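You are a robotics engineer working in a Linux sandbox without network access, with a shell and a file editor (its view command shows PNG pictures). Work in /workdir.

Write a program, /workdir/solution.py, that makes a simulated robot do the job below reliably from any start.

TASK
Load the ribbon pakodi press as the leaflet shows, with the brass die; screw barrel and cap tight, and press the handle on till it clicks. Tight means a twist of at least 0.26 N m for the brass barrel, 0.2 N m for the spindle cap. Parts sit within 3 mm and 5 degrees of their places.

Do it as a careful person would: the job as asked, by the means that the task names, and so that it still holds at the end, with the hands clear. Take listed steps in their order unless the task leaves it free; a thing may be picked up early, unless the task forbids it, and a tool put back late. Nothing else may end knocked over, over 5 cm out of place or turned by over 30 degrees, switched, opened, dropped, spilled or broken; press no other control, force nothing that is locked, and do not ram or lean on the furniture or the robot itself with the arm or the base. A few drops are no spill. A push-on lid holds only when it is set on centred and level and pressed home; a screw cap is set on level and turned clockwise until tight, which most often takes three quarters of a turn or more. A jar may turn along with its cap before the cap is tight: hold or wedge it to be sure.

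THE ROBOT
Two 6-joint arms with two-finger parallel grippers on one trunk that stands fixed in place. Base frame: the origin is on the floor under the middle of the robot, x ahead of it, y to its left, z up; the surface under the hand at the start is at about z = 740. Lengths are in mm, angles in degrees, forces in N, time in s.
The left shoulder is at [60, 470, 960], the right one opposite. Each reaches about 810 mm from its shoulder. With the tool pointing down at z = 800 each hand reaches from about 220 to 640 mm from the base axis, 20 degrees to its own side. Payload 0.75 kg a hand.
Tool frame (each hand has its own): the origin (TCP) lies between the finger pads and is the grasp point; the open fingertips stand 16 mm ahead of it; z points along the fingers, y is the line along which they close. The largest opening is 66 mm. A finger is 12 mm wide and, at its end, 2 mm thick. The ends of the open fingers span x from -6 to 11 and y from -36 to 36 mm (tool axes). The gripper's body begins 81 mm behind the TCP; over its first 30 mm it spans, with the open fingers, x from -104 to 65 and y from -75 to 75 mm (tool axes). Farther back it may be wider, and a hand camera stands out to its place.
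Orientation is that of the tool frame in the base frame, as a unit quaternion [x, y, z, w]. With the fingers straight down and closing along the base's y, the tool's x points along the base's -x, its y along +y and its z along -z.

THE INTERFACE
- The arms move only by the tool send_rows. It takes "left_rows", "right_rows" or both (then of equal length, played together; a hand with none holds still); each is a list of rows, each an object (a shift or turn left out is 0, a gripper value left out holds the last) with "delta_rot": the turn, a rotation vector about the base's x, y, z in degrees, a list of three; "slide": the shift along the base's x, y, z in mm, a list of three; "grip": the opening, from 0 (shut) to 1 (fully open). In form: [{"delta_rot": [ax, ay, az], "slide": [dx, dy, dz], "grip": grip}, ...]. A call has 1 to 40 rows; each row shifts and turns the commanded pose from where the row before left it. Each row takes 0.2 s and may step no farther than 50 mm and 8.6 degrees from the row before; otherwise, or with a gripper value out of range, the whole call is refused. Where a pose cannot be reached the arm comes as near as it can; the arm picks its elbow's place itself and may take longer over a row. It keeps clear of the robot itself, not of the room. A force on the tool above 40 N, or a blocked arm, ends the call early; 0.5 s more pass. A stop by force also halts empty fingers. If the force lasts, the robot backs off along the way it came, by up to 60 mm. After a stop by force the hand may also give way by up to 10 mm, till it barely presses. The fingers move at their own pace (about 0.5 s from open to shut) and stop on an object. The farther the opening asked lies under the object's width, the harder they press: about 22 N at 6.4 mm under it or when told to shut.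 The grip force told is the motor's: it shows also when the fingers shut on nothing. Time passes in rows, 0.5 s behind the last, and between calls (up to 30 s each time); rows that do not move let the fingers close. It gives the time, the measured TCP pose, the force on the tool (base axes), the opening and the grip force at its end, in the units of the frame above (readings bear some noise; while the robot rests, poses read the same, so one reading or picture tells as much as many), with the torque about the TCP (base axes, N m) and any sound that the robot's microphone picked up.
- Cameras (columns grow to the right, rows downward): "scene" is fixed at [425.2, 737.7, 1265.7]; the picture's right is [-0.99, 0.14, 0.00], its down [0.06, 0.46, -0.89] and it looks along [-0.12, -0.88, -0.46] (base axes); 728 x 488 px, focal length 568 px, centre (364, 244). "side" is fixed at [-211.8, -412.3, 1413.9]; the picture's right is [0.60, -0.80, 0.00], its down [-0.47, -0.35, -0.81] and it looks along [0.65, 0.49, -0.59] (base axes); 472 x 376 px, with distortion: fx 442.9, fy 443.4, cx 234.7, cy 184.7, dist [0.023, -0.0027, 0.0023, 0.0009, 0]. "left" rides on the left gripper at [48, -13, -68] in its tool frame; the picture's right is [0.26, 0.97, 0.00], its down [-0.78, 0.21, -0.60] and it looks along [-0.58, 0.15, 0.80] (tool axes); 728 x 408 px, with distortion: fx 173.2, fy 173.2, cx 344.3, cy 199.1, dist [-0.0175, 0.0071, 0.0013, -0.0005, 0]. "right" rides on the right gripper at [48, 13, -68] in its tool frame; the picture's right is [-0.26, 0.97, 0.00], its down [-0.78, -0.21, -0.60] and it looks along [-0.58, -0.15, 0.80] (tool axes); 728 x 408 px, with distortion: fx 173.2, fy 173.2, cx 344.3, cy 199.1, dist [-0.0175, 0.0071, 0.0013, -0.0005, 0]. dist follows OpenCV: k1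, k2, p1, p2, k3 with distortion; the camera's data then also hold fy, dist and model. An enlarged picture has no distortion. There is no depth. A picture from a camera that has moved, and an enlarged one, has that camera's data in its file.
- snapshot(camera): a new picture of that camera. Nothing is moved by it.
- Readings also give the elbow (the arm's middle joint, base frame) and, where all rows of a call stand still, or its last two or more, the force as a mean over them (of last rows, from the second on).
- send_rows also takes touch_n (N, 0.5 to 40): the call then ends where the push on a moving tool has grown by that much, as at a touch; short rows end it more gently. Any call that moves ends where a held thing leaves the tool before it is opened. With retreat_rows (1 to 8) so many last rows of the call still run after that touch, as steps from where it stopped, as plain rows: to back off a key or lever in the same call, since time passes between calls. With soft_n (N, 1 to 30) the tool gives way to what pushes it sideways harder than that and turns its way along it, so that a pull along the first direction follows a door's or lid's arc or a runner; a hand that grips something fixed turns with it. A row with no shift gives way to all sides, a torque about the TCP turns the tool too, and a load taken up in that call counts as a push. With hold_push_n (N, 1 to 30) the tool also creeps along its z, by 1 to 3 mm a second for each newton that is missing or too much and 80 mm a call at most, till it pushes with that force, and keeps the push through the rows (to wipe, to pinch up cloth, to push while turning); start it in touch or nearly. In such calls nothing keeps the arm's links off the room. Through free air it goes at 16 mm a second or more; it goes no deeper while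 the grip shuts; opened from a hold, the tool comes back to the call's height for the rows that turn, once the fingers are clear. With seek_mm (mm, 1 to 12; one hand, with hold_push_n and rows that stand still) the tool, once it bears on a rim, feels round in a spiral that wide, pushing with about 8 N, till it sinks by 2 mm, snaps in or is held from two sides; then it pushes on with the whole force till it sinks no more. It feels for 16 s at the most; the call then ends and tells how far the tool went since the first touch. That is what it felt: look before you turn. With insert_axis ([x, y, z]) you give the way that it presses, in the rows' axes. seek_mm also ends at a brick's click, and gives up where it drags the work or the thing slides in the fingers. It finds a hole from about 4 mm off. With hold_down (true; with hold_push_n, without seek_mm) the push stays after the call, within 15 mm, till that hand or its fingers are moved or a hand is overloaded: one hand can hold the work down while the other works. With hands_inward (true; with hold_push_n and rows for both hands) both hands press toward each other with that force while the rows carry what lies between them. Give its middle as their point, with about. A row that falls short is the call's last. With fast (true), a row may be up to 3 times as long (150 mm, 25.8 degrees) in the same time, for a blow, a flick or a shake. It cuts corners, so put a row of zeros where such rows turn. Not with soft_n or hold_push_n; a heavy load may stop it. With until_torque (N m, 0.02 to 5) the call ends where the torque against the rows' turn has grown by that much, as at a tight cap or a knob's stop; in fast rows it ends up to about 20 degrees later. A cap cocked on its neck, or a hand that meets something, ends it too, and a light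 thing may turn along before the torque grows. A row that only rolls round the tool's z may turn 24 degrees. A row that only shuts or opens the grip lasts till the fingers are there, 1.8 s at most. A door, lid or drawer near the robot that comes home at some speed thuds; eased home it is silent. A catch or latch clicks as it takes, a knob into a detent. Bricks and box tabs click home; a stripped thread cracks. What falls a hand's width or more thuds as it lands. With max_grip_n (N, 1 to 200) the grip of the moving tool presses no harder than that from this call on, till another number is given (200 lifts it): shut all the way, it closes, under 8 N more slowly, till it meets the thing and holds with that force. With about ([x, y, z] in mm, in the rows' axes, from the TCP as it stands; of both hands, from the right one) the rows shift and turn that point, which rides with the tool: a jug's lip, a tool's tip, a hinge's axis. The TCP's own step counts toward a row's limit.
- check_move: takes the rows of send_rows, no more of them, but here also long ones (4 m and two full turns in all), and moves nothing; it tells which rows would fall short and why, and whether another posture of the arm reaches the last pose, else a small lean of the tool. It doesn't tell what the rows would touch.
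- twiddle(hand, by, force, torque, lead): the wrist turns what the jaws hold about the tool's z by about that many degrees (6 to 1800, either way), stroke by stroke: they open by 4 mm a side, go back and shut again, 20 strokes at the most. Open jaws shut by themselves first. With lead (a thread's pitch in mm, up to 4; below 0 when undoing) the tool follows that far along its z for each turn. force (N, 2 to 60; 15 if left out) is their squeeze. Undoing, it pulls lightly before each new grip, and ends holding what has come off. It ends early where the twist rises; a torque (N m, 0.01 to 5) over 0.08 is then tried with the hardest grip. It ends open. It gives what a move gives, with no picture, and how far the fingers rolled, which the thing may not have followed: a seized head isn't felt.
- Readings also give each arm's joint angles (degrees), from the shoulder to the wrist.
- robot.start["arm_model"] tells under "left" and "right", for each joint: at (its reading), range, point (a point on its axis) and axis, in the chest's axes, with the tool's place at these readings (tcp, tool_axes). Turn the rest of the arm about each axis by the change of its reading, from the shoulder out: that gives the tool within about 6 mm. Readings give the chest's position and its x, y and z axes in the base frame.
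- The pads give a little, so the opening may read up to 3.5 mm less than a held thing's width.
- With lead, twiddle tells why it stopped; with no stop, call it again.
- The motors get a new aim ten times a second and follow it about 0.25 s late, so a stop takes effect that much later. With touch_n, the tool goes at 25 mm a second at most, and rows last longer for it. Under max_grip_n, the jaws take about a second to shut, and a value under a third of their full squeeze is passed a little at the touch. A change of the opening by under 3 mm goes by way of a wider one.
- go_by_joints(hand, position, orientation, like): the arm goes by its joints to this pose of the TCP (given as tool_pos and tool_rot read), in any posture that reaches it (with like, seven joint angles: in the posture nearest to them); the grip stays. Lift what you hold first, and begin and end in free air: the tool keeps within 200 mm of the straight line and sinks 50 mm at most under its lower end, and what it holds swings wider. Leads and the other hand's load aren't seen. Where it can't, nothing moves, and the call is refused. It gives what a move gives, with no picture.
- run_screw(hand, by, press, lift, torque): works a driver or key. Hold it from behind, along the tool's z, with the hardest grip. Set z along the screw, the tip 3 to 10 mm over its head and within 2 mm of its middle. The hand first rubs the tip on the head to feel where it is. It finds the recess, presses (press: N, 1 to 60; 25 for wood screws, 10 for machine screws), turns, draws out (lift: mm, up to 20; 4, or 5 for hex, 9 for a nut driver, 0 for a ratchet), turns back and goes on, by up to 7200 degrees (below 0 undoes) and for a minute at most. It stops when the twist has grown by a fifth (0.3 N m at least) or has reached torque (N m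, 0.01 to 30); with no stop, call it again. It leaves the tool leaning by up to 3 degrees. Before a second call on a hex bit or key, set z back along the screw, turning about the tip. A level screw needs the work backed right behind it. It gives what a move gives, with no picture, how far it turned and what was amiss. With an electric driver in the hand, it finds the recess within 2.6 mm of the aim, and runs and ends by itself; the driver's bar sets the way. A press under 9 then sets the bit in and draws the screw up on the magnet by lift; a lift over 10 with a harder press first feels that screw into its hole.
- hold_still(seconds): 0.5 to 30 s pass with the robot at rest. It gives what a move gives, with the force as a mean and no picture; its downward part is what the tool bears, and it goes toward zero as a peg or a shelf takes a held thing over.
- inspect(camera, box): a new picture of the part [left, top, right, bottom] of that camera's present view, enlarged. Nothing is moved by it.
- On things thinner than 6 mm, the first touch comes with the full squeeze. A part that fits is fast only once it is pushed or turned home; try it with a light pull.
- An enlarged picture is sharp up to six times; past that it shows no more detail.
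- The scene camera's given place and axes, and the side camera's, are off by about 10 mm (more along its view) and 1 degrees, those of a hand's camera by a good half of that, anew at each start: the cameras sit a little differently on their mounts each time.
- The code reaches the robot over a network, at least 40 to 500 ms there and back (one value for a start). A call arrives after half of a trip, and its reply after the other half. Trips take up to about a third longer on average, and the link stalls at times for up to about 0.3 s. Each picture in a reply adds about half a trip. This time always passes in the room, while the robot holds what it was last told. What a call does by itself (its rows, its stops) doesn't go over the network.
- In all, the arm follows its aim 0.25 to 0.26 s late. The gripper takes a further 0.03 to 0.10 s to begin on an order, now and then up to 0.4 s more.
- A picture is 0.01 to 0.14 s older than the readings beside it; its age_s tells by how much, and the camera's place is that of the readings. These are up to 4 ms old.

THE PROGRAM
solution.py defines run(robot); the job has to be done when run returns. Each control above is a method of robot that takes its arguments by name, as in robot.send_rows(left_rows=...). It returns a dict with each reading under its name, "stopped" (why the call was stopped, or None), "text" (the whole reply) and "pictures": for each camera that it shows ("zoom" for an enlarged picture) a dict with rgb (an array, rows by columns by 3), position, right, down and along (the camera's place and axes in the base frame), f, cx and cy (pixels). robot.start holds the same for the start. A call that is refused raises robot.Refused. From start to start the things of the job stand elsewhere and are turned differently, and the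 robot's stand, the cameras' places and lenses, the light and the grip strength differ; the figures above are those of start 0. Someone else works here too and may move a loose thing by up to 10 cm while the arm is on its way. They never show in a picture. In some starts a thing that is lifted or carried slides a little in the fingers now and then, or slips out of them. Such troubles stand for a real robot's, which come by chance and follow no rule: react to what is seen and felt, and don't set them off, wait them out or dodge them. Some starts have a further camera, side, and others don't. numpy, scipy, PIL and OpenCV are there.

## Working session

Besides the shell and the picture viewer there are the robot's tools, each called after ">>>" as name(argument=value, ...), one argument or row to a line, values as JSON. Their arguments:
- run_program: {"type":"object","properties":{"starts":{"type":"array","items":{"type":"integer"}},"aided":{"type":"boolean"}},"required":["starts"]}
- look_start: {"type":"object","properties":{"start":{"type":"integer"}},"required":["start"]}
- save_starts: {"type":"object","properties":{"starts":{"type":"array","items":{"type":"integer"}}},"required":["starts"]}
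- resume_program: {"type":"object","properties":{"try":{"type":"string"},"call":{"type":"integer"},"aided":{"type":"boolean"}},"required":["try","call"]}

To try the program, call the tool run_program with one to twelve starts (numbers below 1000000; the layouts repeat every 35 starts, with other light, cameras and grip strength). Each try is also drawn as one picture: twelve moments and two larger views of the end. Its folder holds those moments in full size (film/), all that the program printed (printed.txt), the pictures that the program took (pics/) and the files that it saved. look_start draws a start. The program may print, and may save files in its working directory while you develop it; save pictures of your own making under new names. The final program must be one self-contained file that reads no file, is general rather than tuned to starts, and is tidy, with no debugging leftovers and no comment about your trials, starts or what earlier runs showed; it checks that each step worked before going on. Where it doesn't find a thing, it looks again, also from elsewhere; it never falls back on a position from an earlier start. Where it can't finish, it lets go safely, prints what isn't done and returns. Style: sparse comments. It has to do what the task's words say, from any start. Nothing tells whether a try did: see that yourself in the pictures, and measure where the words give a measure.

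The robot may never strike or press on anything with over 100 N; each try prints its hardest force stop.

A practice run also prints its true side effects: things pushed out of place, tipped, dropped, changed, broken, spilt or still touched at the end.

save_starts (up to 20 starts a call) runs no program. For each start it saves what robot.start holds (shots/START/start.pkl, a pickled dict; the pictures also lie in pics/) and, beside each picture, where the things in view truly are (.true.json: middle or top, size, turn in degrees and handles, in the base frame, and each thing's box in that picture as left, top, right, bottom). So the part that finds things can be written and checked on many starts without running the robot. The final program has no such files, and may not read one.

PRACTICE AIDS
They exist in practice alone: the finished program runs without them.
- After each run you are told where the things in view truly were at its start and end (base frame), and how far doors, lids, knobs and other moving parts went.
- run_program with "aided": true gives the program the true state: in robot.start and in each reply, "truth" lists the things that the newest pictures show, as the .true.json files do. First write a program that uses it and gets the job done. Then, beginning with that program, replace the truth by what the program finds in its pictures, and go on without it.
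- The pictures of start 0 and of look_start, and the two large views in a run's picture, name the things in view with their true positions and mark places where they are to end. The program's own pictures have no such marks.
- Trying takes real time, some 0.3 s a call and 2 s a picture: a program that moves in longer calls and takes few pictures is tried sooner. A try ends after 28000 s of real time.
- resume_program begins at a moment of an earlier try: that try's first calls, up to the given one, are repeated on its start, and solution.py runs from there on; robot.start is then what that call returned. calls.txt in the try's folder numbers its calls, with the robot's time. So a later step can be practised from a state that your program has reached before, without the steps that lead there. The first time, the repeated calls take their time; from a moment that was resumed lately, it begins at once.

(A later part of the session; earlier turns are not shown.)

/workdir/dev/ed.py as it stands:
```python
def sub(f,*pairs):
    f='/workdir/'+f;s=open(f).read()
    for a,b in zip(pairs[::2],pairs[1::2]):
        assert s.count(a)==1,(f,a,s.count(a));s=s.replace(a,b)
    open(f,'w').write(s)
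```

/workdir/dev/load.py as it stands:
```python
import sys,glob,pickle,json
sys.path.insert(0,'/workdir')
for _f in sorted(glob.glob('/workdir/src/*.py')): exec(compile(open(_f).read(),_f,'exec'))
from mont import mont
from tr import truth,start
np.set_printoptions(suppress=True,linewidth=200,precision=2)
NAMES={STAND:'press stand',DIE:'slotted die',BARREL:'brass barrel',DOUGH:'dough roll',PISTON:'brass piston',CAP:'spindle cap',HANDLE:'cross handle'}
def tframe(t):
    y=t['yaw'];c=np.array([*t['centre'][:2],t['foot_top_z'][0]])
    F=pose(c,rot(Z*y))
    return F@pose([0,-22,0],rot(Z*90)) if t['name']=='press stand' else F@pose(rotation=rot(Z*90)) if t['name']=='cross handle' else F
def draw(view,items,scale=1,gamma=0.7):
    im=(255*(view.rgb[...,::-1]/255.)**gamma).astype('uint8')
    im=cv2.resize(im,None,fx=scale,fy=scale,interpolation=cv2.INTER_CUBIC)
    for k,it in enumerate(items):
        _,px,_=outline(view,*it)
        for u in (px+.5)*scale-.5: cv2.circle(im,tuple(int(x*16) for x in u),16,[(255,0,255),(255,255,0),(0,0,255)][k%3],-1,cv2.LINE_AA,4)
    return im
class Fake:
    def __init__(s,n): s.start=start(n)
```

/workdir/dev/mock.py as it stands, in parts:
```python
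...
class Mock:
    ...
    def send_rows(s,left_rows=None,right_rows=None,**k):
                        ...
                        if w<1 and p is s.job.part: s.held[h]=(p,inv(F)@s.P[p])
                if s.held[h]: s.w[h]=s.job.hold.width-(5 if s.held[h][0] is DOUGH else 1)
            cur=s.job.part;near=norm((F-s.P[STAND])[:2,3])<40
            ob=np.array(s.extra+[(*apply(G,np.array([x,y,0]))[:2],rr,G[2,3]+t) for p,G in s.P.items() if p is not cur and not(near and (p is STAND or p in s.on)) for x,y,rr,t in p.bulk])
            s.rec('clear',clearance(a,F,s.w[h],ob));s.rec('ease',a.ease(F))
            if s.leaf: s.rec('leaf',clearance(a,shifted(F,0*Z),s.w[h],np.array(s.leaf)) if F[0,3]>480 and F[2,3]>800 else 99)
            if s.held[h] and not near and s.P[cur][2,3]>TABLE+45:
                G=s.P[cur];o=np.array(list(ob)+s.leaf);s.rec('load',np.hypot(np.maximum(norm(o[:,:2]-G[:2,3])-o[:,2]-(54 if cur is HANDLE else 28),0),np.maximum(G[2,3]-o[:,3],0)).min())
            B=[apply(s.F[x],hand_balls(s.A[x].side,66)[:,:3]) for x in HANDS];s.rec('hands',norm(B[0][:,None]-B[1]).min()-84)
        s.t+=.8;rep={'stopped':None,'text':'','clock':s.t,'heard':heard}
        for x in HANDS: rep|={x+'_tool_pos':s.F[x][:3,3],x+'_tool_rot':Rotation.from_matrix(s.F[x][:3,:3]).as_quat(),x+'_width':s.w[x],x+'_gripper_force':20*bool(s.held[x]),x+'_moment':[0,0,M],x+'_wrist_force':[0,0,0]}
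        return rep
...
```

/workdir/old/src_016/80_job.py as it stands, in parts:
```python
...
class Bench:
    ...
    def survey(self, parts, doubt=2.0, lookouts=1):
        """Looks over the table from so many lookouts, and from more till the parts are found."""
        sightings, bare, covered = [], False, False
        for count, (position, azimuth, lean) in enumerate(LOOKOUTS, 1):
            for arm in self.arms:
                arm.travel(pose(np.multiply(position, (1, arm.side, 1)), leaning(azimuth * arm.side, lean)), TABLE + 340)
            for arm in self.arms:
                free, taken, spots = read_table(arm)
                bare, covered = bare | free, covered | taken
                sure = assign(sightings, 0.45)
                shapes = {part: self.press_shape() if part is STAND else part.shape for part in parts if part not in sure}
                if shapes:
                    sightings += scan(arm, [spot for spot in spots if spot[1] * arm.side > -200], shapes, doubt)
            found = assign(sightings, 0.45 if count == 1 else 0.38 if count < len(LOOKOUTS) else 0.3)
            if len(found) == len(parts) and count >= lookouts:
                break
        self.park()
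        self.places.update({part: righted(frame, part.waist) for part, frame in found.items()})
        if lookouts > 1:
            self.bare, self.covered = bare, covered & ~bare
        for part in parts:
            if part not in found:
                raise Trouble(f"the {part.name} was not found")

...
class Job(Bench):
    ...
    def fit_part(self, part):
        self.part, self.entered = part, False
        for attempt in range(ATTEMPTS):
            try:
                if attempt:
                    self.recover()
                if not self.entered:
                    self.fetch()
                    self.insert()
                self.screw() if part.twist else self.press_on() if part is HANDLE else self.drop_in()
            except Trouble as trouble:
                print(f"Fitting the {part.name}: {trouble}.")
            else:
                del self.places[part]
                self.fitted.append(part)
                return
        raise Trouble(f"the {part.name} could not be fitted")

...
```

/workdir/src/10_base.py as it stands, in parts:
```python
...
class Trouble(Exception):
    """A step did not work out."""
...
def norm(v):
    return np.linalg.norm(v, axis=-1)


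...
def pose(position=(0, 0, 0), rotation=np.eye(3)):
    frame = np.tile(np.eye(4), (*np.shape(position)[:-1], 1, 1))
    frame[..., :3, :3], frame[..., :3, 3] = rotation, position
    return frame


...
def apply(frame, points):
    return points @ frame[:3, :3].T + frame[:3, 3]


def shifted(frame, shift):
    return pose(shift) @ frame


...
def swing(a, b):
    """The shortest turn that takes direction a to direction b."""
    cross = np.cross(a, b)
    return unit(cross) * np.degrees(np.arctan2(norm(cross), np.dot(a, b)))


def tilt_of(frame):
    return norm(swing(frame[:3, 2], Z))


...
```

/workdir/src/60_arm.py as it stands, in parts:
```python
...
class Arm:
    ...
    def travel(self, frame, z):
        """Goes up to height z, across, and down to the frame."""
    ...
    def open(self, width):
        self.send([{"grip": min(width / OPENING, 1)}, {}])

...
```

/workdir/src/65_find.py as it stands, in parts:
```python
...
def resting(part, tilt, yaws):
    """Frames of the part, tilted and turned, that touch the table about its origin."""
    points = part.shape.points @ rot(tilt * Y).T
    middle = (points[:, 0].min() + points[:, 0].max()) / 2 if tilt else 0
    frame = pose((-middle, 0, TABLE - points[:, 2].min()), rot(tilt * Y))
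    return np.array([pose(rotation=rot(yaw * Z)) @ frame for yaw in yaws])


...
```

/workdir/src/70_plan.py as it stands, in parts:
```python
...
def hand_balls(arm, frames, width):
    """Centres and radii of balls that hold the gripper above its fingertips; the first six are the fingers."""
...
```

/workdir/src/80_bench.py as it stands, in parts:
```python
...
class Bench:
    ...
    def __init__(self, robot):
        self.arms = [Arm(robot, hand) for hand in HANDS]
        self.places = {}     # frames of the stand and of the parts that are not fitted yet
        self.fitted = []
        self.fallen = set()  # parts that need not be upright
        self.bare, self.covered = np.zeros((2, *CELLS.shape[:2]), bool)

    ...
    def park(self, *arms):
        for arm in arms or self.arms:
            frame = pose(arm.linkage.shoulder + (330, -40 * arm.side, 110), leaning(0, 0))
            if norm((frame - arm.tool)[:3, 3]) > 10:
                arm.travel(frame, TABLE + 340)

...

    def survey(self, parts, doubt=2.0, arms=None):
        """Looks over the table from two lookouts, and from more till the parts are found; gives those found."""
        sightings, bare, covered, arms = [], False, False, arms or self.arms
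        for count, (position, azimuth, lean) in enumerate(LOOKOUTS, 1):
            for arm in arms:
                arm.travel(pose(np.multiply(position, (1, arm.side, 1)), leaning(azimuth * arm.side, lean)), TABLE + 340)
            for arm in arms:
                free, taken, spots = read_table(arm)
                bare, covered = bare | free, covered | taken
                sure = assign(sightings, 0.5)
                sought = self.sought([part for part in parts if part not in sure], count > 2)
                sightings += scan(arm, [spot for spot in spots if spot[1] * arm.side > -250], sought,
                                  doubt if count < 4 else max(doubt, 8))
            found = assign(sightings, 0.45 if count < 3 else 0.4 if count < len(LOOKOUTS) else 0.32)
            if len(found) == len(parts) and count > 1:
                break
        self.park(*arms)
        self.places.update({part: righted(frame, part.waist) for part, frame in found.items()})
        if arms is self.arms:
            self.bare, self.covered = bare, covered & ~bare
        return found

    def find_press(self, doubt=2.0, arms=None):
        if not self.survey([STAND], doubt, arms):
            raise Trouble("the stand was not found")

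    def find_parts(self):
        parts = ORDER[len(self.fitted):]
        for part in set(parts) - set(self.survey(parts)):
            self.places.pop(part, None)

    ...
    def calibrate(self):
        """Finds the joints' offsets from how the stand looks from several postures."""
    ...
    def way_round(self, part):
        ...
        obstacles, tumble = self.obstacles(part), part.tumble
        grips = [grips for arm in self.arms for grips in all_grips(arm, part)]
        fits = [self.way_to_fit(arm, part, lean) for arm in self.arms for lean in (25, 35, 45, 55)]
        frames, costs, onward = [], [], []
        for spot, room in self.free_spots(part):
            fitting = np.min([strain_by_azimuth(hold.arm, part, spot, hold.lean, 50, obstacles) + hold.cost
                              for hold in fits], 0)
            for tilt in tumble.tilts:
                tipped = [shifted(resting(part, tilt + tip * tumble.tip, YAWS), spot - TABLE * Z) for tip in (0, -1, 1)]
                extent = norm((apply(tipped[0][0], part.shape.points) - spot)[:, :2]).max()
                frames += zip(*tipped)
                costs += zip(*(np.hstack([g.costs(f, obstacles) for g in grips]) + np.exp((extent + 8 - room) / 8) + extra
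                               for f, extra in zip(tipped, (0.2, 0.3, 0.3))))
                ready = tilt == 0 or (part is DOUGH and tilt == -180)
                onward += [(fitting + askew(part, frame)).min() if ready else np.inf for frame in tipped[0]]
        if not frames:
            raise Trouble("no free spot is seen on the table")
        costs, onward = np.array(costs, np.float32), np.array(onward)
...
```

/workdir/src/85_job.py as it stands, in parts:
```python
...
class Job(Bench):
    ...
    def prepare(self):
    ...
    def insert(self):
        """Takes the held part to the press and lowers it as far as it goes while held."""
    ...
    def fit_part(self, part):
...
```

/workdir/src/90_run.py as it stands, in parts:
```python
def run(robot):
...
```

```bash
cd /workdir && cat src/85_job.py src/90_run.py; cat dev/tap.py dev/ed.py dev/lg.sh
```

```text
# ---------------------------------------------------------------- the job

ATTEMPTS = 6


class Job(Bench):
    def __init__(self, robot):
        super().__init__(robot)
        self.part = None      # the part being fitted
        self.hold = None      # how it is, or was last, held
        self.held = None      # its frame in the tool frame while it is in the hand
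        self.entered = False  # whether it has gone into or onto the press

    def prepare(self):
        for arm in self.arms:
            arm.move(shifted(arm.tool, 40 * unit((arm.linkage.shoulder - arm.tool[:3, 3]) * (1, 1, 0))))
        self.park()
        for arm in self.arms:
            arm.find_mount()
        self.find_press(doubt=12)
        self.calibrate()
        self.find_parts()

    # Taking and setting down

    def locate(self, spread):
        """Looks again at the part where it rests."""
        part, place = self.part, self.places[self.part]
        frame, score = self.hold.arm.see(part.shape, place, spread, 3 if part in self.fallen else (0.7, 0.7, 4))
        if score < 0.3 or abs((frame - place)[2, 3]) > 5 + spread:
            raise Trouble(f"the {part.name} is not where it was")
        self.places[part] = righted(frame, part.waist)

    def feel(self):
        """Looks at the part in the hand; gives its frame."""
        part, arm = self.part, self.hold.arm
        squash = inv(self.held) @ np.diag([1, arm.width / part.width if part is DOUGH else 1, 1, 1]) @ self.held
        tries = []
        for spread, tilt in ((2, 4), (6, 12)):
            tries.append(arm.see(part.shape, arm.tool @ self.held @ squash, spread, tilt))
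            if tries[-1][1] > 0.4:
                break
        frame, score = max(tries, key=lambda pair: pair[1])
        if score < 0.3:
            raise Trouble(f"the {part.name} is not seen in the hand")
        self.held = inv(arm.tool) @ frame @ inv(squash)
        return arm.tool @ self.held

    def gripping(self):
        arm, squash = self.hold.arm, 5 if self.part is DOUGH else 1.5
        return abs(arm.width + squash - self.hold.width) < 5 and arm.reply[arm.hand + "_gripper_force"] > 0.8

    def grab(self, hold):
        part, arm, self.hold = self.part, hold.arm, hold
        grip = inv(righted(self.places[part], part.waist)) @ hold.tool

        def over(rise):
            return shifted(righted(self.places[part], part.waist) @ grip, rise * way_out(hold.tool))

        self.park(self.other(arm))
        arm.open(hold.width + WIDE)
        arm.travel(over(50), self.ceiling() + 10)
        self.locate(7)
        arm.settle(over(24), within=1.5)
        self.locate(2)
        if part in self.fallen or abs(hold.tool[2, 1]) > 0.1:
            arm.open(hold.width + NARROW)
        arm.settle(over(0), 8)
        self.locate(1.5)
        if norm((over(0) - arm.tool)[:3, 3]) > 1.2:
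            arm.settle(over(0), 8)
        arm.shut(5 if part is DOUGH else 200)
        if not self.gripping():
            raise Trouble(f"the fingers missed the {part.name}")
        self.held = shifted(inv(arm.tool) @ self.places[part], (inv(over(0)) @ arm.tool)[1, 3] * Y)

    def pick(self, hold):
        self.grab(hold)
        hold.arm.settle(shifted(hold.arm.goal, 50 * Z), 10, 8)
        self.feel()

    def release(self, rise):
        arm, self.held = self.hold.arm, None
        arm.relax()
        arm.open(max(self.hold.width, arm.width) + NARROW)
        clear = shifted(arm.tool, rise * way_out(arm.tool))
        arm.move(arm.lifted(clear, clear[2, 3]), 15)

    def set_down(self, tool):
        """Sets the held part on the table, with the hand about at that frame."""
        part, arm = self.part, self.hold.arm

        def over(rise):
            return shifted(tool, (TABLE + rise - apply(tool @ self.held, part.shape.points)[:, 2].min()) * Z)

        arm.travel(over(25), self.ceiling(part) + 60)
        self.feel()
        arm.settle(over(6), 8, 2)
        arm.move(over(-4), 3, free=False)
        self.places[part] = arm.tool @ self.held
        self.fallen.add(part)
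        self.release(50)

    def put_away(self):
        """Sets the held part down on the handiest free spot, the way up that it has."""
        part, arm = self.part, self.hold.arm
        options = []
        for spot, room in self.free_spots(part):
            tools = pose(np.tile(spot + part.waist * Z, (len(YAWS), 1)), rot(np.outer(YAWS, Z)) @ self.hold.tool[:3, :3])
            options += zip(strain(arm, tools, OPENING, 50, self.obstacles(part)) + np.exp((55 - room) / 10), tools)
        if not options:
            raise Trouble("no free spot is seen on the table")
        self.set_down(min(options, key=lambda option: option[0])[1])

    def fetch(self):
        """Picks the part up so that it can be fitted, if need be after moving it or standing it up."""
        part = self.part
        for moves in range(7):
            hold = self.direct_way(part) if part in self.places and not moves else None
            if not hold or hold.cost > 0.9 and part not in self.fallen:
                self.find_parts()
                if part not in self.places:
                    raise Trouble(f"the {part.name} was not found")
                hold = self.direct_way(part)
            first, place = self.way_round(part) if hold.cost > 0.9 else (hold, None)
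            if hold.cost <= first.cost + 0.3 * moves < np.inf:
                return self.pick(hold)
            if first.cost == np.inf:
                break
            tool = place @ inv(self.places[part]) @ first.tool
            self.pick(first)
            self.set_down(tool)
        raise Trouble(f"the {part.name} cannot be brought into a fit hold")

    # Fitting

    def align(self, gap, spread, within):
        """Brings the held part upright and over the press's axis, gap mm above where it enters."""
        part, arm = self.part, self.hold.arm
        for _ in range(5):
            held = self.feel()
            if tilt_of(self.hold.tool @ self.held) > 15:
                raise Trouble(f"the {part.name} has turned in the fingers")
            stand, score = arm.see(self.press_shape(), self.places[STAND], spread, 0.5, [(part.shape, held)],
                                   above=part.mouth - (110 if part is HANDLE else 30))
            if score < 0.25 or abs(stand[2, 3] - TABLE) > 8:
                raise Trouble("the press is not where it was")
            self.places[STAND] = righted(stand, part.mouth)
            way = (self.on_press(part.mouth + gap) - held)[:3, 3]
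            goal = shifted(turned(arm.tool, swing(held[:3, 2], Z) * (tilt_of(held) > 0.7), held[:3, 3]), way)
            if norm(way * (1, 1, 0.4)) < within and tilt_of(held) < 1 + within:
                break
            arm.settle(goal, 10, within)
            spread = 2
        return goal

    def lower(self, goal):
        """Lowers the aligned part from 4 mm over the mouth, feeling round for the way in if it lands on the rim."""
        part, arm = self.part, self.hold.arm
        low = shifted(goal, -(7 + min(part.dip, 6)) * Z)
        arm.move(low, 3, free=False)
        if (goal - arm.tool)[2, 3] < 6.5:
            spiral = [shifted(low, min(0.3 * step, 2) * rot(45 * step * Z) @ X) for step in range(1, 15)]
            arm.follow(spiral + [low], free=False)
            low[:2, 3] = arm.tool[:2, 3]
        low[2, 3] = goal[2, 3] - 4 - part.dip - (3 if part in (DOUGH, PISTON) else 9)
        if part.dip < 12 or (goal - arm.tool)[2, 3] > 6.5:
            arm.move(low, 3, free=False)

    def insert(self):
        """Takes the held part to the press and lowers it as far as it goes while held."""
        part, arm, lean = self.part, self.hold.arm, self.hold.lean
        azimuth = self.way_to_fit(arm, part, lean).azimuth
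        arm.travel(grasp(part, self.on_press(part.mouth + 22)[:3, 3], azimuth, lean), self.ceiling(part) + part.waist)
        self.align(16, 6, 4)
        arm.heard = ""
        if part.dip < 0:
            self.align(-part.dip, 2, 0.8)
            return
        for _ in range(4):
            self.lower(self.align(4, 2, 0.8))
            held = arm.tool @ self.held if part is PISTON else self.feel()
            depth = (self.on_press(part.mouth) - held)[2, 3]
            if depth > 0.65 * part.dip and tilt_of(held) < 3.5:
                return
            arm.relax()
            arm.move(shifted(arm.tool, (depth + 9) * Z), 3, free=False)
        raise Trouble(f"the {part.name} does not go in")

    def see_on_press(self, height, spread=3, tilt=3):
        """Looks for the part on the press, at about that height; gives its frame and the match."""
        part = self.part
        screens = [(self.press_shape() if part in (DOUGH, PISTON) else STAND.shape, self.places[STAND])]
        guess = pose(self.on_press(height)[:3, 3], righted(self.places[part])[:3, :3] if part is HANDLE else np.eye(3))
        return self.hold.arm.see(part.shape, guess, spread, tilt, screens, part.height - 10 if part is DOUGH else -1)

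    def overlook(self):
        """Takes an empty hand to where it sees into the press, and finds the press from there."""
        part, last = self.part, self.hold.arm
        above = self.on_press(max(part.mouth + 60, part.seat + part.height + 45))[:3, 3]
        holds = []
        for arm in self.arms:
            for lean in (15, 30, 40, 50):
                tools = pose(np.tile(above, (len(AZIMUTHS), 1)), leaning(AZIMUTHS, lean))
                cost = np.exp(-arm.ease(tools) / 9) + abs(wrap(AZIMUTHS - azimuth_of(arm.tool))) / 300
                holds.append(Hold(arm, tools[cost.argmin()], part.width, cost.min() + abs(lean - 30) / 15 + (arm is not last)))
        self.hold = min(holds, key=lambda hold: hold.cost)
        arm = self.hold.arm
        self.park(self.other(arm))
        arm.travel(arm.lifted(self.hold.tool, above[2]), above[2] - 15)

    def check_seat(self):
        part = self.part
        self.overlook()
        frame, score = self.see_on_press(part.seat)
        if score < 0.25 or norm((frame - self.on_press(part.seat))[:3, 3]) > 5 or tilt_of(frame) > 5:
            raise Trouble(f"the {part.name} is not seen in its seat")

    def drop_in(self):
        if self.held is not None:
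            self.release(30)
        self.check_seat()

    def follow_press(self, foot):
        """Looks at the part on its thread and at the stand under it; gives its height above its seat."""
        part, arm = self.part, self.hold.arm
        self.places[STAND][:2, 3] = foot[:2]
        frame, score = self.see_on_press(foot[2] - self.places[STAND][2, 3], 3, 1)
        if score < 0.25 or tilt_of(frame) > 4:
            raise Trouble(f"the {part.name} is not seen on its thread")
        self.places[part], self.places[STAND][:2, 3] = frame, frame[:2, 3]
        stand, score = arm.see(self.press_shape(), self.places[STAND], 2, (0.5, 0.5, 6), [(part.shape, frame)])
        if score > 0.25:
            self.places[STAND] = righted(stand, part.mouth)
        return (frame - self.on_press(part.seat))[2, 3]

    def stroke(self, foot, sweep, step, push, limit):
        """Turns the held part clockwise, pushing it so far, till the twist passes the limit; gives the twists."""
        arm = self.hold.arm
        start, twists = arm.tool, []
        ends = np.linspace(0, sweep, int(np.ceil(sweep / step)) + 1)
        for a, b in zip(ends, ends[1:]):
            frames = [shifted(turned(start, -angle * Z, foot), push) for angle in np.linspace(a, b, int((b - a) / 6) + 2)]
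            went = arm.follow(frames[1:] if a else frames, free=False, rest=0)
            twists.append(arm.reply[arm.hand + "_moment"][2])
            if twists[-1] > limit or not went:
                break
        return twists

    def screw(self):
        """Turns the part stroke by stroke till, at its seat, it has twice withstood the twist asked."""
        part, arm, lean = self.part, self.hold.arm, self.hold.lean
        rise, home = 24 if part is CAP else 0, (arm.tool @ self.held)[:3, 3]
        least, most = free_arc(arm, strain_by_azimuth(arm, part, home, lean, rise, self.around_press(part)))
        idle, tight = [0.1] * 3, 0
        for _ in range(40):
            foot, self.held = (arm.tool @ self.held)[:3, 3], None
            arm.relax()
            arm.open(OPENING)
            first = (least + most) / 2 + 10 if tight else most
            azimuth = first + wrap(azimuth_of(arm.tool) - first)
            arm.follow([grasp(part, foot + rise * Z, a, lean) for a in np.r_[azimuth, np.linspace(azimuth, first, 13)]])
            proud = self.follow_press(foot)
            if tight >= 2:
                break
            foot = righted(self.places[part], part.waist)[:3, 3]
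            arm.settle(grasp(part, foot, first, lean), 12, 1.5)
            arm.shut(200)
            self.held = inv(arm.tool) @ pose(foot)
            push = np.r_[np.clip(0.3 * (home - foot)[:2], -3, 3), -4]
            needed = np.median(idle) + part.twist
            if tight:
                twists = self.stroke(foot, 20, 4, push, needed + 0.2)
            else:
                twists = self.stroke(foot, most - least, 10 if proud < 1.5 else 45, push, needed + 0.1)
            if max(twists) > needed and proud < 2:
                tight += 1 if max(twists) > needed + 0.1 else 0.5
            elif not tight:
                idle += twists
        self.release(50)
        if tight < 2 or proud > 2:
            raise Trouble(f"the {part.name} does not get tight")

    def press_on(self):
        arm = self.hold.arm
        for _ in range(4):
            if "snap" in arm.heard or "click" in arm.heard:
                break
            arm.move(shifted(arm.goal, -5 * Z), 3, free=False)
        else:
            raise Trouble("the handle did not click")
        self.places[HANDLE] = arm.tool @ self.held
        self.drop_in()

    # Getting over troubles

    def find_on_press(self):
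        """Whether the part is seen on the press, in its place or not."""
        part = self.part
        self.overlook()
        frame, score = max((self.see_on_press(height, 7, 10) for height in (part.seat, part.mouth - 3)),
                           key=lambda pair: pair[1])
        if score < 0.33:
            return False
        self.places[part], way = frame, (frame - self.on_press(part.mouth))[:3, 3]
        self.entered = tilt_of(frame) < 4 and norm(way[:2]) < 5 and -way[2] > 0.65 * abs(part.dip)
        return True

    def empty_hand(self):
        """Lets go of the part where that is safe, and gets the hand clear."""
        if self.held is not None and not self.entered and self.hold.arm.width > 5:
            self.hold.arm.relax()
            self.put_away()
        elif self.hold:
            self.release(50)

    def recover(self):
        """Frees the hand and finds out anew where the press and the parts are."""
        self.empty_hand()
        self.fallen.add(self.part)
        entered, self.entered = self.entered, False
        if entered and self.find_on_press():
            return
        self.park()
        self.find_press()
        self.find_parts()
        if self.part not in self.places and self.hold:
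            self.find_on_press()

    def fit_part(self, part):
        self.part, self.hold, self.entered = part, None, False
        for attempt in range(ATTEMPTS):
            try:
                if attempt:
                    self.recover()
                if not self.entered:
                    self.fetch()
                    self.insert()
                    self.entered = True
                elif part.twist or part is HANDLE:
                    self.grab(self.direct_way(part))
                self.screw() if part.twist else self.press_on() if part is HANDLE else self.drop_in()
            except Trouble as trouble:
                print(f"Fitting the {part.name}: {trouble}.")
            else:
                del self.places[part]
                self.fitted.append(part)
                return
        raise Trouble(f"the {part.name} could not be fitted")


def run(robot):
    job = Job(robot)
    try:
        job.prepare()
        for part in ORDER:
            job.fit_part(part)
        job.park()
    except (Trouble, robot.Refused) as trouble:
        print("Not done:", trouble)
# exec'd after the sources: logs calls and fits
import os,time,pickle
_LOG=open('log.txt','a');_FITS=[];_CALLS=[];_N=[0];_T0=time.process_time()
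np.set_printoptions(suppress=True,linewidth=220,precision=2)
def log(*a): print(_N[0],*a,file=_LOG,flush=True)
def r1(v,n=1): return ' '.join('%.*f'%(n,x) for x in np.ravel(v))
class Tap:
    def __init__(s,robot): s.r=robot;s.start=robot.start;s.Refused=robot.Refused
    def __getattr__(s,name):
        def call(**k):
            _N[0]+=1
            rep=getattr(s.r,name)(**k)
            _CALLS.append((_N[0],name,k,{a:b for a,b in rep.items() if a!='pictures'}))
            for p in rep.get('pictures',{}).values(): p['n']=_N[0]
            if rep.get('truth'): Tap.truth={t['name']:t for t in rep['truth']}
            extra=[l for l in rep['text'].split('\n') if not l.startswith(('left_','right_','clock','chest','stops so far','left joints allow','right joints allow'))]
            if name not in('snapshot','inspect') and extra: log('TEXT',rep['stopped'],'|',' / '.join(extra)[:400])
            return rep
        return call
def _draw(view,items):
    im=(255*(view.rgb[...,::-1]/255.)**.7).astype('uint8').copy()
    for k,it in enumerate(items):
        for u in outline(view,*it)[1]: cv2.circle(im,tuple(int(x*16) for x in u),18,[(255,0,255),(255,255,0)][k],-1,cv2.LINE_AA,4)
    return im
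_vi=View.__init__
def _view_init(s,p,f): _vi(s,p,f);s.n=p.get('n',0)
View.__init__=_view_init
_fit=fit
def _nm(shape): return next((p.name for p in (STAND,*ORDER) if p.shape is shape),type(shape).__name__)
def fit(view,shape,guess,spread,tilt,screens=(),**k):
    F,sc=_fit(view,shape,guess,spread,tilt,screens,**k)
    os.makedirs('ov',exist_ok=True)
    im=_draw(view,[(shape,F,screens)]);cv2.putText(im,'%d %s %.2f'%(view.n,_nm(shape),sc),(5,25),0,.9,(0,255,255),2)
    cv2.imwrite('ov/%03d.jpg'%view.n,im,[1,80])
    log('fit',_nm(shape),'%.2f'%sc,'at',r1(F[:3,3]),'d',r1((F-guess)[:3,3]),'tilt',r1(swing(Z,F[:3,2])[:2]),'yaw',r1(heading(F[:3,0])))
    _FITS.append(dict(n=view.n,cam=view.frame,name=_nm(shape),guess=guess,spread=spread,tilt=tilt,F=F,score=sc,screens=[(_nm(a),getattr(a,'width',0),b) for a,b in screens]))
    return F,sc
_send=Arm.send
def _send2(s,rows,**k):
    cmd,goal=s.command,s.goal
    ok=_send(s,rows,**k);r=s.reply;h=s.hand
    log(h[0],'t%.0f'%r['clock'],'n%d'%len(rows),'p',r1(s.tool[:3,3]),'az',r1(heading(s.tool[:3,1])-90),'err',r1((s.tool-goal)[:3,3]),'/',r1(rotvec(s.tool@inv(goal))),'F',r1(r[h+'_wrist_force'],0),'M',r1(r[h+'_moment'],2),'w',s.width,r[h+'_gripper_force'],k or '')
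    return ok
Arm.send=_send2
def dump(**k): pickle.dump(dict(surv=_SURV,fits=_FITS,calls=_CALLS,**k),open('log.pkl','wb'));log('cpu %.0f'%(time.process_time()-_T0))

import copyreg
_P={p.name:p for p in (STAND,*ORDER)}
class _Pk(pickle.Pickler):
    def persistent_id(s,o):
        if isinstance(o,Part): return ('part',o.name)
        if isinstance(o,Tap): return ('robot',)
        if isinstance(o,Arm): return ('arm',o.hand)
        if isinstance(o,(Linkage,Hold)): return (type(o).__name__,o.__dict__)
def ckpt(job): _Pk(open('state_%d.pkl'%_N[0],'wb')).dump((job.__dict__,[a.__dict__ for a in job.arms]))
def restore(robot,f):
    arms={h:Arm.__new__(Arm) for h in HANDS}
    class U(pickle.Unpickler):
        def persistent_load(s,i):
            if i[0] in('Linkage','Hold'):
                o=object.__new__(globals()[i[0]]);o.__dict__.update(i[1]);return o
            return _P[i[1]] if i[0]=='part' else arms[i[1]] if i[0]=='arm' else robot
    st,ds=U(open(f,'rb')).load();job=Job.__new__(Job);job.__dict__.update(st)
    for d in ds: arms[d['hand']].__dict__.update(d)
    _N[0]=int(f.split('_')[-1][:-4]);return job
def _short(x):
    if isinstance(x,Part): return x.name
    if isinstance(x,Hold): return '<%s lean %.0f side %.0f cam %+.1f az %d w %d cost %.2f>'%(x.arm.hand,x.lean,np.degrees(np.arcsin(x.tool[2,1])),x.tool[2,0],x.azimuth,x.width,x.cost)
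    if isinstance(x,(list,tuple,dict)): return '['+' '.join(map(_short,x))+']'
    if isinstance(x,np.ndarray): return '('+(r1(x[:3,3])+' t%.0f y%.0f'%(tilt_of(x),azimuth_of(x)) if x.ndim==2 else r1(x))+')'
    return '%.2f'%x if isinstance(x,float) else str(x)
def _trace(cls,name,after=lambda s:''):
    f=getattr(cls,name,None)
    def g(s,*a,**k):
        if name=='fit_part': ckpt(s)
        try: r=f(s,*a,**k)
        except Trouble as e:
            if not getattr(e,'told',0): log('## TROUBLE in',name,e)
            e.told=1;raise
        log('##',name,_short(a),'->',_short(r),after(s));return r
    if f: setattr(cls,name,g)
for _n in 'fit_part direct_way way_round stroke set_down put_away pick insert screw press_on recover find_on_press'.split(): _trace(Job,_n)
_trace(Job,'survey',lambda s:{p.name[-5:]:r1(F[:3,3],0)+(' t%.0f'%tilt_of(F))*int(not stands(F)) for p,F in s.places.items()})
_trace(Job,'calibrate',lambda s:[r1(a.offsets) for a in s.arms])
_trace(Job,'follow_press',lambda s:'yaw %.0f'%heading(s.places[STAND][:3,0]))
_trace(Arm,'find_mount')
_SURV=[]
_identify=identify
def identify(view,shape,way,spot,screens,doubt):
    r=_identify(view,shape,way,spot,screens,doubt)
    if not _SURV or _SURV[-1]['n']!=view.n: _SURV.append(dict(n=view.n,cam=view.frame,spots={},width=screens[0][0].width,tool=screens[0][1],doubt=doubt,res={}))
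    _SURV[-1]['res'].setdefault(_nm(shape),[]).extend(r);_SURV[-1]['spots'][tuple(spot)]=1
    for sc,F in sorted(r,key=lambda x:-x[0])[:1]:
        if sc>.3: log('seen',_nm(shape),'%.2f'%sc,r1(apply(F,shape.middle)),'tilt',r1(tilt_of(F)),'yaw',r1(azimuth_of(F)))
    return r
def sub(f,*pairs):
    f='/workdir/'+f;s=open(f).read()
    for a,b in zip(pairs[::2],pairs[1::2]):
        assert s.count(a)==1,(f,a,s.count(a));s=s.replace(a,b)
    open(f,'w').write(s)
#!/bin/bash
# usage: lg.sh run from to
awk -v a=$2 -v b=$3 '$1>=a && $1<=b' /workdir/runs/$1/log.txt | sed -E "s/\{'max_grip_n': 200\}//; s/ \| stopped.*//" | cut -c1-${4:-170}
```

```bash
cd /workdir && python3 - <<'E'
import sys;sys.path.insert(0,'dev')
from ed import sub
sub('dev/mock.py',"B=[apply(s.F[x],hand_balls(s.A[x].side,66)[:,:3]) for x in HANDS]","B=[hand_balls(s.A[x],s.F[x],66)[0] for x in HANDS]")
E
OMP_NUM_THREADS=1 python3 dev/mock.py 0 2>&1 | tail
```

```text
 0 6 t731 l40/0.1 l40/0.1 r40/0.1 r40/0.1 r40/0.2 r35/0.3 | vis 49-
```

```bash
cd /workdir && time OMP_NUM_THREADS=1 python3 dev/mock.py 2>&1 | tail -70 | cut -c1-220
```

```text
 0 6 t731 l40/0.1 l40/0.1 r40/0.1 r40/0.1 r40/0.2 r35/0.3 | vis 49-
 1 6 t694 l19/0.2 l40/0.0 l35/0.1 r35/0.1 r35/0.2 r9/0.4 | vis 48-
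 2 6 t763 l45/0.3 r40/0.1 l50/0.2 r40/0.1 r40/0.2 r35/0.7 | vis 48-
 3 6 t708 l25/0.3 l40/0.0 l40/0.0 r40/0.1 r30/0.2 r19/0.3 | ease -2- hands 58- vis 49-
 4 6 t700 l40/0.4 r40/0.1 l45/0.1 r40/0.1 r40/0.2 r10/0.5 | vis 52-
 5 6 t717 l40/0.1 r40/0.1 l40/0.1 r40/0.1 r35/0.2 r40/0.3 | vis 50-
 6 6 t721 l40/0.1 l40/0.1 r40/0.0 r40/0.1 r30/0.2 r40/0.5 | vis 50-
 7 6 t684 l35/0.2 l40/0.1 l40/0.3 r25/0.2 r35/0.2 r20/0.4 | ease -8- vis 52-
 8 6 t804 l45/0.2 l45/0.1 l50/0.2 r40/0.2 r40/0.2 r45/0.5 | vis 50- pts 36oll
 9 6 t894 l35/0.1 l40/0.0 l40/0.0 l20/0.2 r50/0.4 r179/0.5 (dle>-0) l40/0.2 | ease -3dle vis 53cap
10 6 t725 l40/0.3 r40/0.0 l45/0.2 r30/0.1 r40/0.2 r25/0.2 | ease -7- vis 48-
11 6 t689 l40/0.1 l40/0.1 l40/0.1 r30/0.2 r30/0.2 r40/0.2 | vis 54-
12 6 t769 l40/0.1 l40/0.1 l45/0.1 r35/0.2 r40/0.2 r40/0.2 | vis 47-
13 6 t759 l30/0.1 l40/0.0 l40/0.0 r40/0.1 r35/0.2 r179/0.5 (dle>0) r40/0.1 | vis 55-
14 6 t806 l40/0.3 l45/0.1 l50/0.2 r45/0.2 r45/0.5 r50/0.3 | vis 38dle
15 6 t734 l30/0.2 l40/0.0 l40/0.0 r40/0.1 r40/0.2 r35/0.2 | ease -10- vis 50-
16 6 t789 l35/0.4 l40/0.1 l40/0.1 r40/0.1 r30/0.3 r15/0.5 (dle>-0) r40/0.1 | vis 52-
17 6 t736 l40/0.1 l40/0.1 l40/0.1 r40/0.2 r40/0.2 r25/0.3 | ease -7- vis 56-
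18 6 t759 l40/0.2 l45/0.2 l50/0.1 r40/0.1 r40/0.2 r40/0.1 | vis 55-
19 6 t734 l19/0.2 l40/0.2 l40/0.0 r35/0.1 l30/0.2 r35/0.3 | vis 55-
20 6 t724 l30/0.2 r40/0.2 l40/0.0 l40/0.1 r40/0.2 r40/0.2 | hands 52- vis 57-
21 6 t742 l40/0.2 l40/0.1 l40/0.1 r40/0.1 r35/0.2 r40/0.2 | vis 47-
22 6 t864 l40/0.1 l40/0.1 l40/0.0 r30/0.6 (ton>0) l40/0.1 r29/1.0 (cap>0) l40/0.2 l45/0.9 | vis 54dle
23 6 t819 l40/0.1 l40/0.1 r40/0.0 r40/0.1 r40/0.2 r179/0.5 (dle>-0) r40/0.1 | vis 51-
24 6 t767 l24/0.2 l40/0.0 l40/0.0 r40/0.1 l40/0.2 r15/0.6 (dle>-0) r40/0.1 | ease -6dle vis 58-
25 6 t792 l40/0.1 l40/0.1 l45/0.1 r30/0.2 l40/0.3 r35/0.2 | vis 48-
26 6 t779 l45/0.2 l45/0.2 r40/0.0 r40/0.1 r30/0.2 r40/0.1 | vis 49-
27 6 t817 l35/0.1 l40/0.1 l40/0.0 r40/0.1 r40/1.3 r179/0.5 (dle>0) r40/0.2 | ease -3dle vis 49-
28 6 t757 l30/0.1 l40/0.0 l40/0.0 l40/0.1 l40/0.3 r33/0.9 (dle>22) l30/0.2 | vis 56-
29 6 t751 l40/0.1 l40/0.1 l40/0.1 r40/0.1 r35/0.2 r179/0.5 (dle>-0) r40/0.2 | ease -1dle vis 55-
30 6 t861 r35/0.3 l50/0.4 l54/0.3 r35/0.1 r35/0.2 r40/0.1 | hands 34- vis 53-
31 6 t766 l45/0.3 r40/0.0 l50/0.2 r40/0.1 r40/0.2 r40/0.2 | vis 53-
32 6 t794 l40/0.1 l40/0.1 l40/0.0 r40/0.1 r40/0.2 r179/0.5 (dle>0) r40/0.1 | vis 57-
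33 6 t688 l40/0.1 l40/0.0 l40/0.1 r40/0.1 r35/0.2 r40/0.2 | vis 50-
34 6 t855 l54/0.7 l60/0.6 l60/0.5 r40/0.1 r40/0.3 r45/0.5 | vis 26rel pts 21rel
real	1m23.621s
user	2m41.816s
sys	0m1.952s
```

```bash
cd /workdir && python3 - <<'E'
import sys;sys.path.insert(0,'dev')
from ed import sub
sub('src/10_base.py',"    return norm(swing(frame[:3, 2], Z))","    return np.degrees(np.arctan2(norm(frame[:2, 2]), frame[2, 2]))")
E
time OMP_NUM_THREADS=1 python3 dev/mock.py $(seq 35 69) 2>&1 | tail -70 | cut -c1-220
```

```text
35 6 t811 [barrel 88] l40/0.1 l31/0.5 (rel>-0) l40/0.0 r40/0.1 r40/0.1 r40/0.2 r35/0.3 | vis 49-
36 6 t767 [dough roll 90] l25/0.1 l40/0.0 l29/0.4 (oll>-0) l40/0.0 r35/0.1 r35/0.2 r10/0.4 | clear -12die vis 48-
37 6 t836 [piston 129] l45/0.3 r40/0.1 l50/0.2 r53/0.8 (ton>40) r35/0.1 r40/0.2 r35/0.7 | vis 48-
38 6 t789 [spindle cap 107] l25/0.3 l40/0.0 l40/0.0 r40/0.1 r49/0.8 (cap>25) r40/0.1 r20/0.3 | ease -2- hands 58- vis 49-
39 6 t835 [handle 180] l40/0.4 r40/0.1 l45/0.1 r40/0.1 r40/0.2 r15/3.5 (dle>-112) r14/1.2 (dle>22) r40/0.2 | clear 4dle ease -13dle vis 52-
40 6 t855 [barrel 180] l40/0.1 l15/1.5 (rel>180) l59/1.0 (rel>88) l27/0.4 (rel>-0) l40/0.0 l40/0.1 r40/0.1 r35/0.2 r40/0.3 | vis 50-
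41 6 t802 [dough roll 90] l40/0.1 l40/0.1 r33/0.8 (oll>10) r40/0.0 r40/0.1 r30/0.2 r40/0.5 | vis 50-
42 3 t2529 [piston 129] l35/0.2 l40/0.1 l40/0.3 r21/1.7 (ton>169) r45/1.5 (ton>169) r45/1.5 (ton>169) r45/1.5 (ton>169) r45/1.5 (ton>169) r45/1.5 (ton>169) r45/1.5 (ton>169) r45/1.5 (ton>169) r45/1.5 (ton>169) r45/1.5 (t
43 6 t881 [spindle cap 107] l45/0.2 l45/0.1 l50/0.2 r40/0.2 r35/0.8 (cap>25) r40/0.2 r45/0.5 | vis 50- pts 36oll
44 6 t962 [handle 180] l35/0.1 l40/0.0 l40/0.0 l20/0.2 r50/0.4 r14/3.6 (dle>112) l21/1.2 (dle>22) l40/0.1 | clear 4dle ease -15dle vis 53cap
45 6 t843 [barrel 180] l40/0.3 l45/1.2 (rel>100) l27/0.5 (rel>0) r40/0.1 l45/0.2 r30/0.1 r40/0.2 r25/0.2 | ease -7- vis 48-
46 6 t762 [dough roll 90] l40/0.1 l40/0.1 l33/0.7 (oll>-180) l40/0.0 r30/0.2 r30/0.2 r40/0.2 | vis 54-
47 6 t837 [piston 129] l40/0.1 l40/0.1 l45/0.1 r41/1.4 (ton>40) r40/0.2 r40/0.2 r40/0.2 | vis 47-
48 6 t864 [spindle cap 107] l30/0.1 l40/0.0 l40/0.0 r40/0.1 r32/0.7 (cap>25) r40/0.2 r0/0.5 (dle>0) r40/0.1 | vis 55-
49 6 t881 [handle 90] l40/0.3 l45/0.1 l50/0.2 r45/0.2 r45/0.4 r14/1.4 (dle>22) r50/0.3 | vis 38dle
50 6 t910 [barrel 180] l30/0.2 l0/1.5 (rel>-180) l59/1.0 (rel>88) l27/0.4 (rel>0) l40/0.0 l40/0.0 r40/0.1 r40/0.2 r35/0.2 | clear -17die ease -10- vis 50- load 2die
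51 6 t857 [dough roll 90] l30/0.2 l40/0.1 l29/0.6 (oll>-0) l40/0.0 r40/0.1 r30/0.3 r15/0.5 (dle>-0) r40/0.1 | clear -14die vis 52-
52 3 t2536 [piston 180] l40/0.1 l40/0.1 l40/0.1 r45/1.9 (ton>169) r29/1.7 (ton>169) r29/1.7 (ton>169) r29/1.7 (ton>169) r29/1.7 (ton>169) r29/1.7 (ton>169) r29/1.7 (ton>169) r29/1.7 (ton>169) r29/1.7 (ton>169) r29/1.7 (t
53 6 t942 [spindle cap 107] l40/0.2 l45/0.2 l50/0.1 r40/0.1 l18/1.3 (cap>107) l32/0.7 (cap>25) l45/0.2 r40/0.1 | vis 55-
54 6 t858 [handle 90] l20/0.2 l40/0.2 l40/0.0 r35/0.1 l30/0.2 r15/2.1 (dle>90) r14/1.2 (dle>22) r40/0.2 | ease -14dle vis 55-
55 6 t893 [barrel 180] l30/0.2 l45/2.0 (rel>-180) l59/1.0 (rel>88) l42/0.4 (rel>-0) l40/0.0 l40/0.0 l40/0.1 r40/0.2 r40/0.2 | hands 52- vis 57-
56 6 t817 [dough roll 90] l40/0.2 l40/0.1 l29/0.6 (oll>0) l45/0.1 r40/0.1 r35/0.2 r40/0.2 | ease -4oll vis 47-
57 6 t874 [piston 129] l40/0.1 l40/0.1 l40/0.0 r38/1.1 (ton>40) l40/0.1 r30/1.0 (cap>0) l40/0.2 l45/0.9 | vis 54dle
58 6 t890 [spindle cap 107] l40/0.1 l40/0.1 r40/0.0 r40/0.1 r46/0.7 (cap>25) r40/0.2 r0/0.5 (dle>-0) r40/0.1 | vis 51-
59 6 t838 [handle 180] l25/0.2 l40/0.0 l40/0.0 r40/0.1 l40/0.2 r14/3.5 (dle>-112) r14/1.2 (dle>22) r40/0.2 | clear 4dle ease -15dle vis 58-
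60 6 t914 [barrel 88] l40/0.1 l17/1.1 (rel>88) l27/0.5 (rel>-0) l40/0.0 l45/0.1 r30/0.2 l40/0.3 r35/0.2 | vis 48-
61 6 t843 [dough roll 90] l45/0.2 l45/0.2 r30/0.6 (oll>170) r40/0.0 r40/0.1 r30/0.2 r40/0.1 | vis 49-
62 6 t887 [piston 129] l35/0.1 l40/0.1 l40/0.0 r38/0.8 (ton>40) r40/0.1 r40/1.3 r0/0.5 (dle>0) r40/0.2 | ease -3dle vis 49-
63 6 t835 [spindle cap 107] l30/0.1 l40/0.0 l40/0.0 l40/0.1 r31/0.8 (cap>25) l40/0.2 r33/0.9 (dle>22) l30/0.2 | vis 56-
64 6 t821 [handle 180] l40/0.1 l40/0.1 l40/0.1 r40/0.1 r35/0.2 r15/3.6 (dle>-112) r14/1.2 (dle>22) r40/0.2 | clear 4dle ease -16dle vis 55-
65 6 t750 [barrel 88] r35/0.3 l44/0.7 (rel>-0) r40/0.0 l54/0.3 r35/0.1 r35/0.2 r40/0.1 | hands 34- vis 53-
66 6 t817 [dough roll 90] l45/0.3 r40/0.0 l29/0.8 (oll>10) r40/0.1 r40/0.1 r40/0.2 r40/0.2 | ease -5oll vis 53-
67 6 t963 [piston 180] l40/0.1 l40/0.1 l40/0.0 r14/1.4 (ton>169) r45/1.3 (ton>129) r53/0.8 (ton>40) r40/0.1 r40/0.2 r0/0.5 (dle>0) r40/0.1 | vis 57-
68 6 t802 [spindle cap 107] l40/0.1 l40/0.0 l40/0.1 r40/0.1 r32/0.7 (cap>25) r40/0.2 r40/0.2 | vis 50-
69 6 t929 [handle 90] l54/0.7 l60/0.6 l60/0.5 r40/0.1 r40/0.3 r21/1.4 (dle>22) r45/0.2 | vis 26rel pts 21rel
Fitting the piston: the piston cannot be brought into a fit hold.
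Fitting the piston: the piston cannot be brought into a fit hold.
Fitting the piston: the piston cannot be brought into a fit hold.
Fitting the piston: the piston cannot be brought into a fit hold.
Fitting the piston: the piston cannot be brought into a fit hold.
Fitting the piston: the piston cannot be brought into a fit hold.
Not done: the piston could not be fitted
Fitting the piston: the piston cannot be brought into a fit hold.
Fitting the piston: the piston cannot be brought into a fit hold.
Fitting the piston: the piston cannot be brought into a fit hold.
Fitting the piston: the piston cannot be brought into a fit hold.
Fitting the piston: the piston cannot be brought into a fit hold.
Fitting the piston: the piston cannot be brought into a fit hold.
Not done: the piston could not be fitted
real	5m54.144s
user	11m35.287s
sys	0m5.033s
```

```bash
cd /workdir && python3 - <<'E'
import sys;sys.path.insert(0,'dev')
from ed import sub
sub('src/80_bench.py',
"def survey(self, parts, doubt=2.0, arms=None):","def survey(self, parts, doubt=2.0):",
"sightings, bare, covered, arms = [], False, False, arms or self.arms","sightings, bare, covered = [], False, False",
"            for arm in arms:\n                arm.travel(pose(np","            for arm in self.arms:\n                arm.travel(pose(np",
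"            for arm in arms:\n                free,","            for arm in self.arms:\n                free,",
"        self.park(*arms)\n","        self.park()\n",
"        if arms is self.arms:\n            self.bare","        self.bare",
"def find_press(self, doubt=2.0, arms=None):","def find_press(self, doubt=2.0):",
"self.survey([STAND], doubt, arms)","self.survey([STAND], doubt)",
"""                tipped = [shifted(resting(part, tilt + tip * tumble.tip, YAWS), spot - TABLE * Z) for tip in (0, -1, 1)]
""","""                tip = min(tumble.tip, 22) if tilt else tumble.tip
                tipped = [shifted(resting(part, tilt + off, YAWS), spot - TABLE * Z) for off in (0, -tip, tip)]
""")
sub('src/85_job.py',
"""        self.find_press(doubt=12)
        self.calibrate()
        self.find_parts()
""","""        for _ in range(3):
            try:
                self.find_press(doubt=12)
                self.calibrate()
                return self.find_parts()
            except Trouble as trouble:
                print(f"Getting ready: {trouble}.")
        raise Trouble("the press could not be located")
""",
"""                self.fitted.append(part)
                return
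""","""                self.fitted.append(part)
                self.hold = None
                return
""",
"self.part, self.hold, self.entered = part, None, False","self.part, self.entered = part, False")
open('src/90_run.py','w').write('''def run(robot):
    job = Job(robot)

    def load():
        job.prepare()
        for part in ORDER:
            job.fit_part(part)

    for step in (load, job.empty_hand, job.park):
        try:
            step()
        except (Trouble, robot.Refused) as trouble:
            print(f"Gave up: {trouble}.")
    missing = [part.name for part in ORDER if part not in job.fitted]
    print(f"Not fitted: {', '.join(missing)}." if missing else "The press is loaded.")
''')
E
OMP_NUM_THREADS=1 python3 dev/mock.py 42 52 2>&1 | tail | cut -c1-250
```

```text
42 6 t806 [piston 129] l35/0.2 l40/0.1 l40/0.3 r21/1.7 (ton>151) r38/0.9 (ton>40) r40/0.1 r35/0.2 r30/0.2 | ease -8- vis 52-
52 6 t854 [piston 180] l40/0.1 l40/0.1 l40/0.1 r30/2.1 (ton>151) r38/1.0 (ton>40) r40/0.1 r40/0.2 r25/0.3 | ease -7- vis 56-
The press is loaded.
The press is loaded.
```

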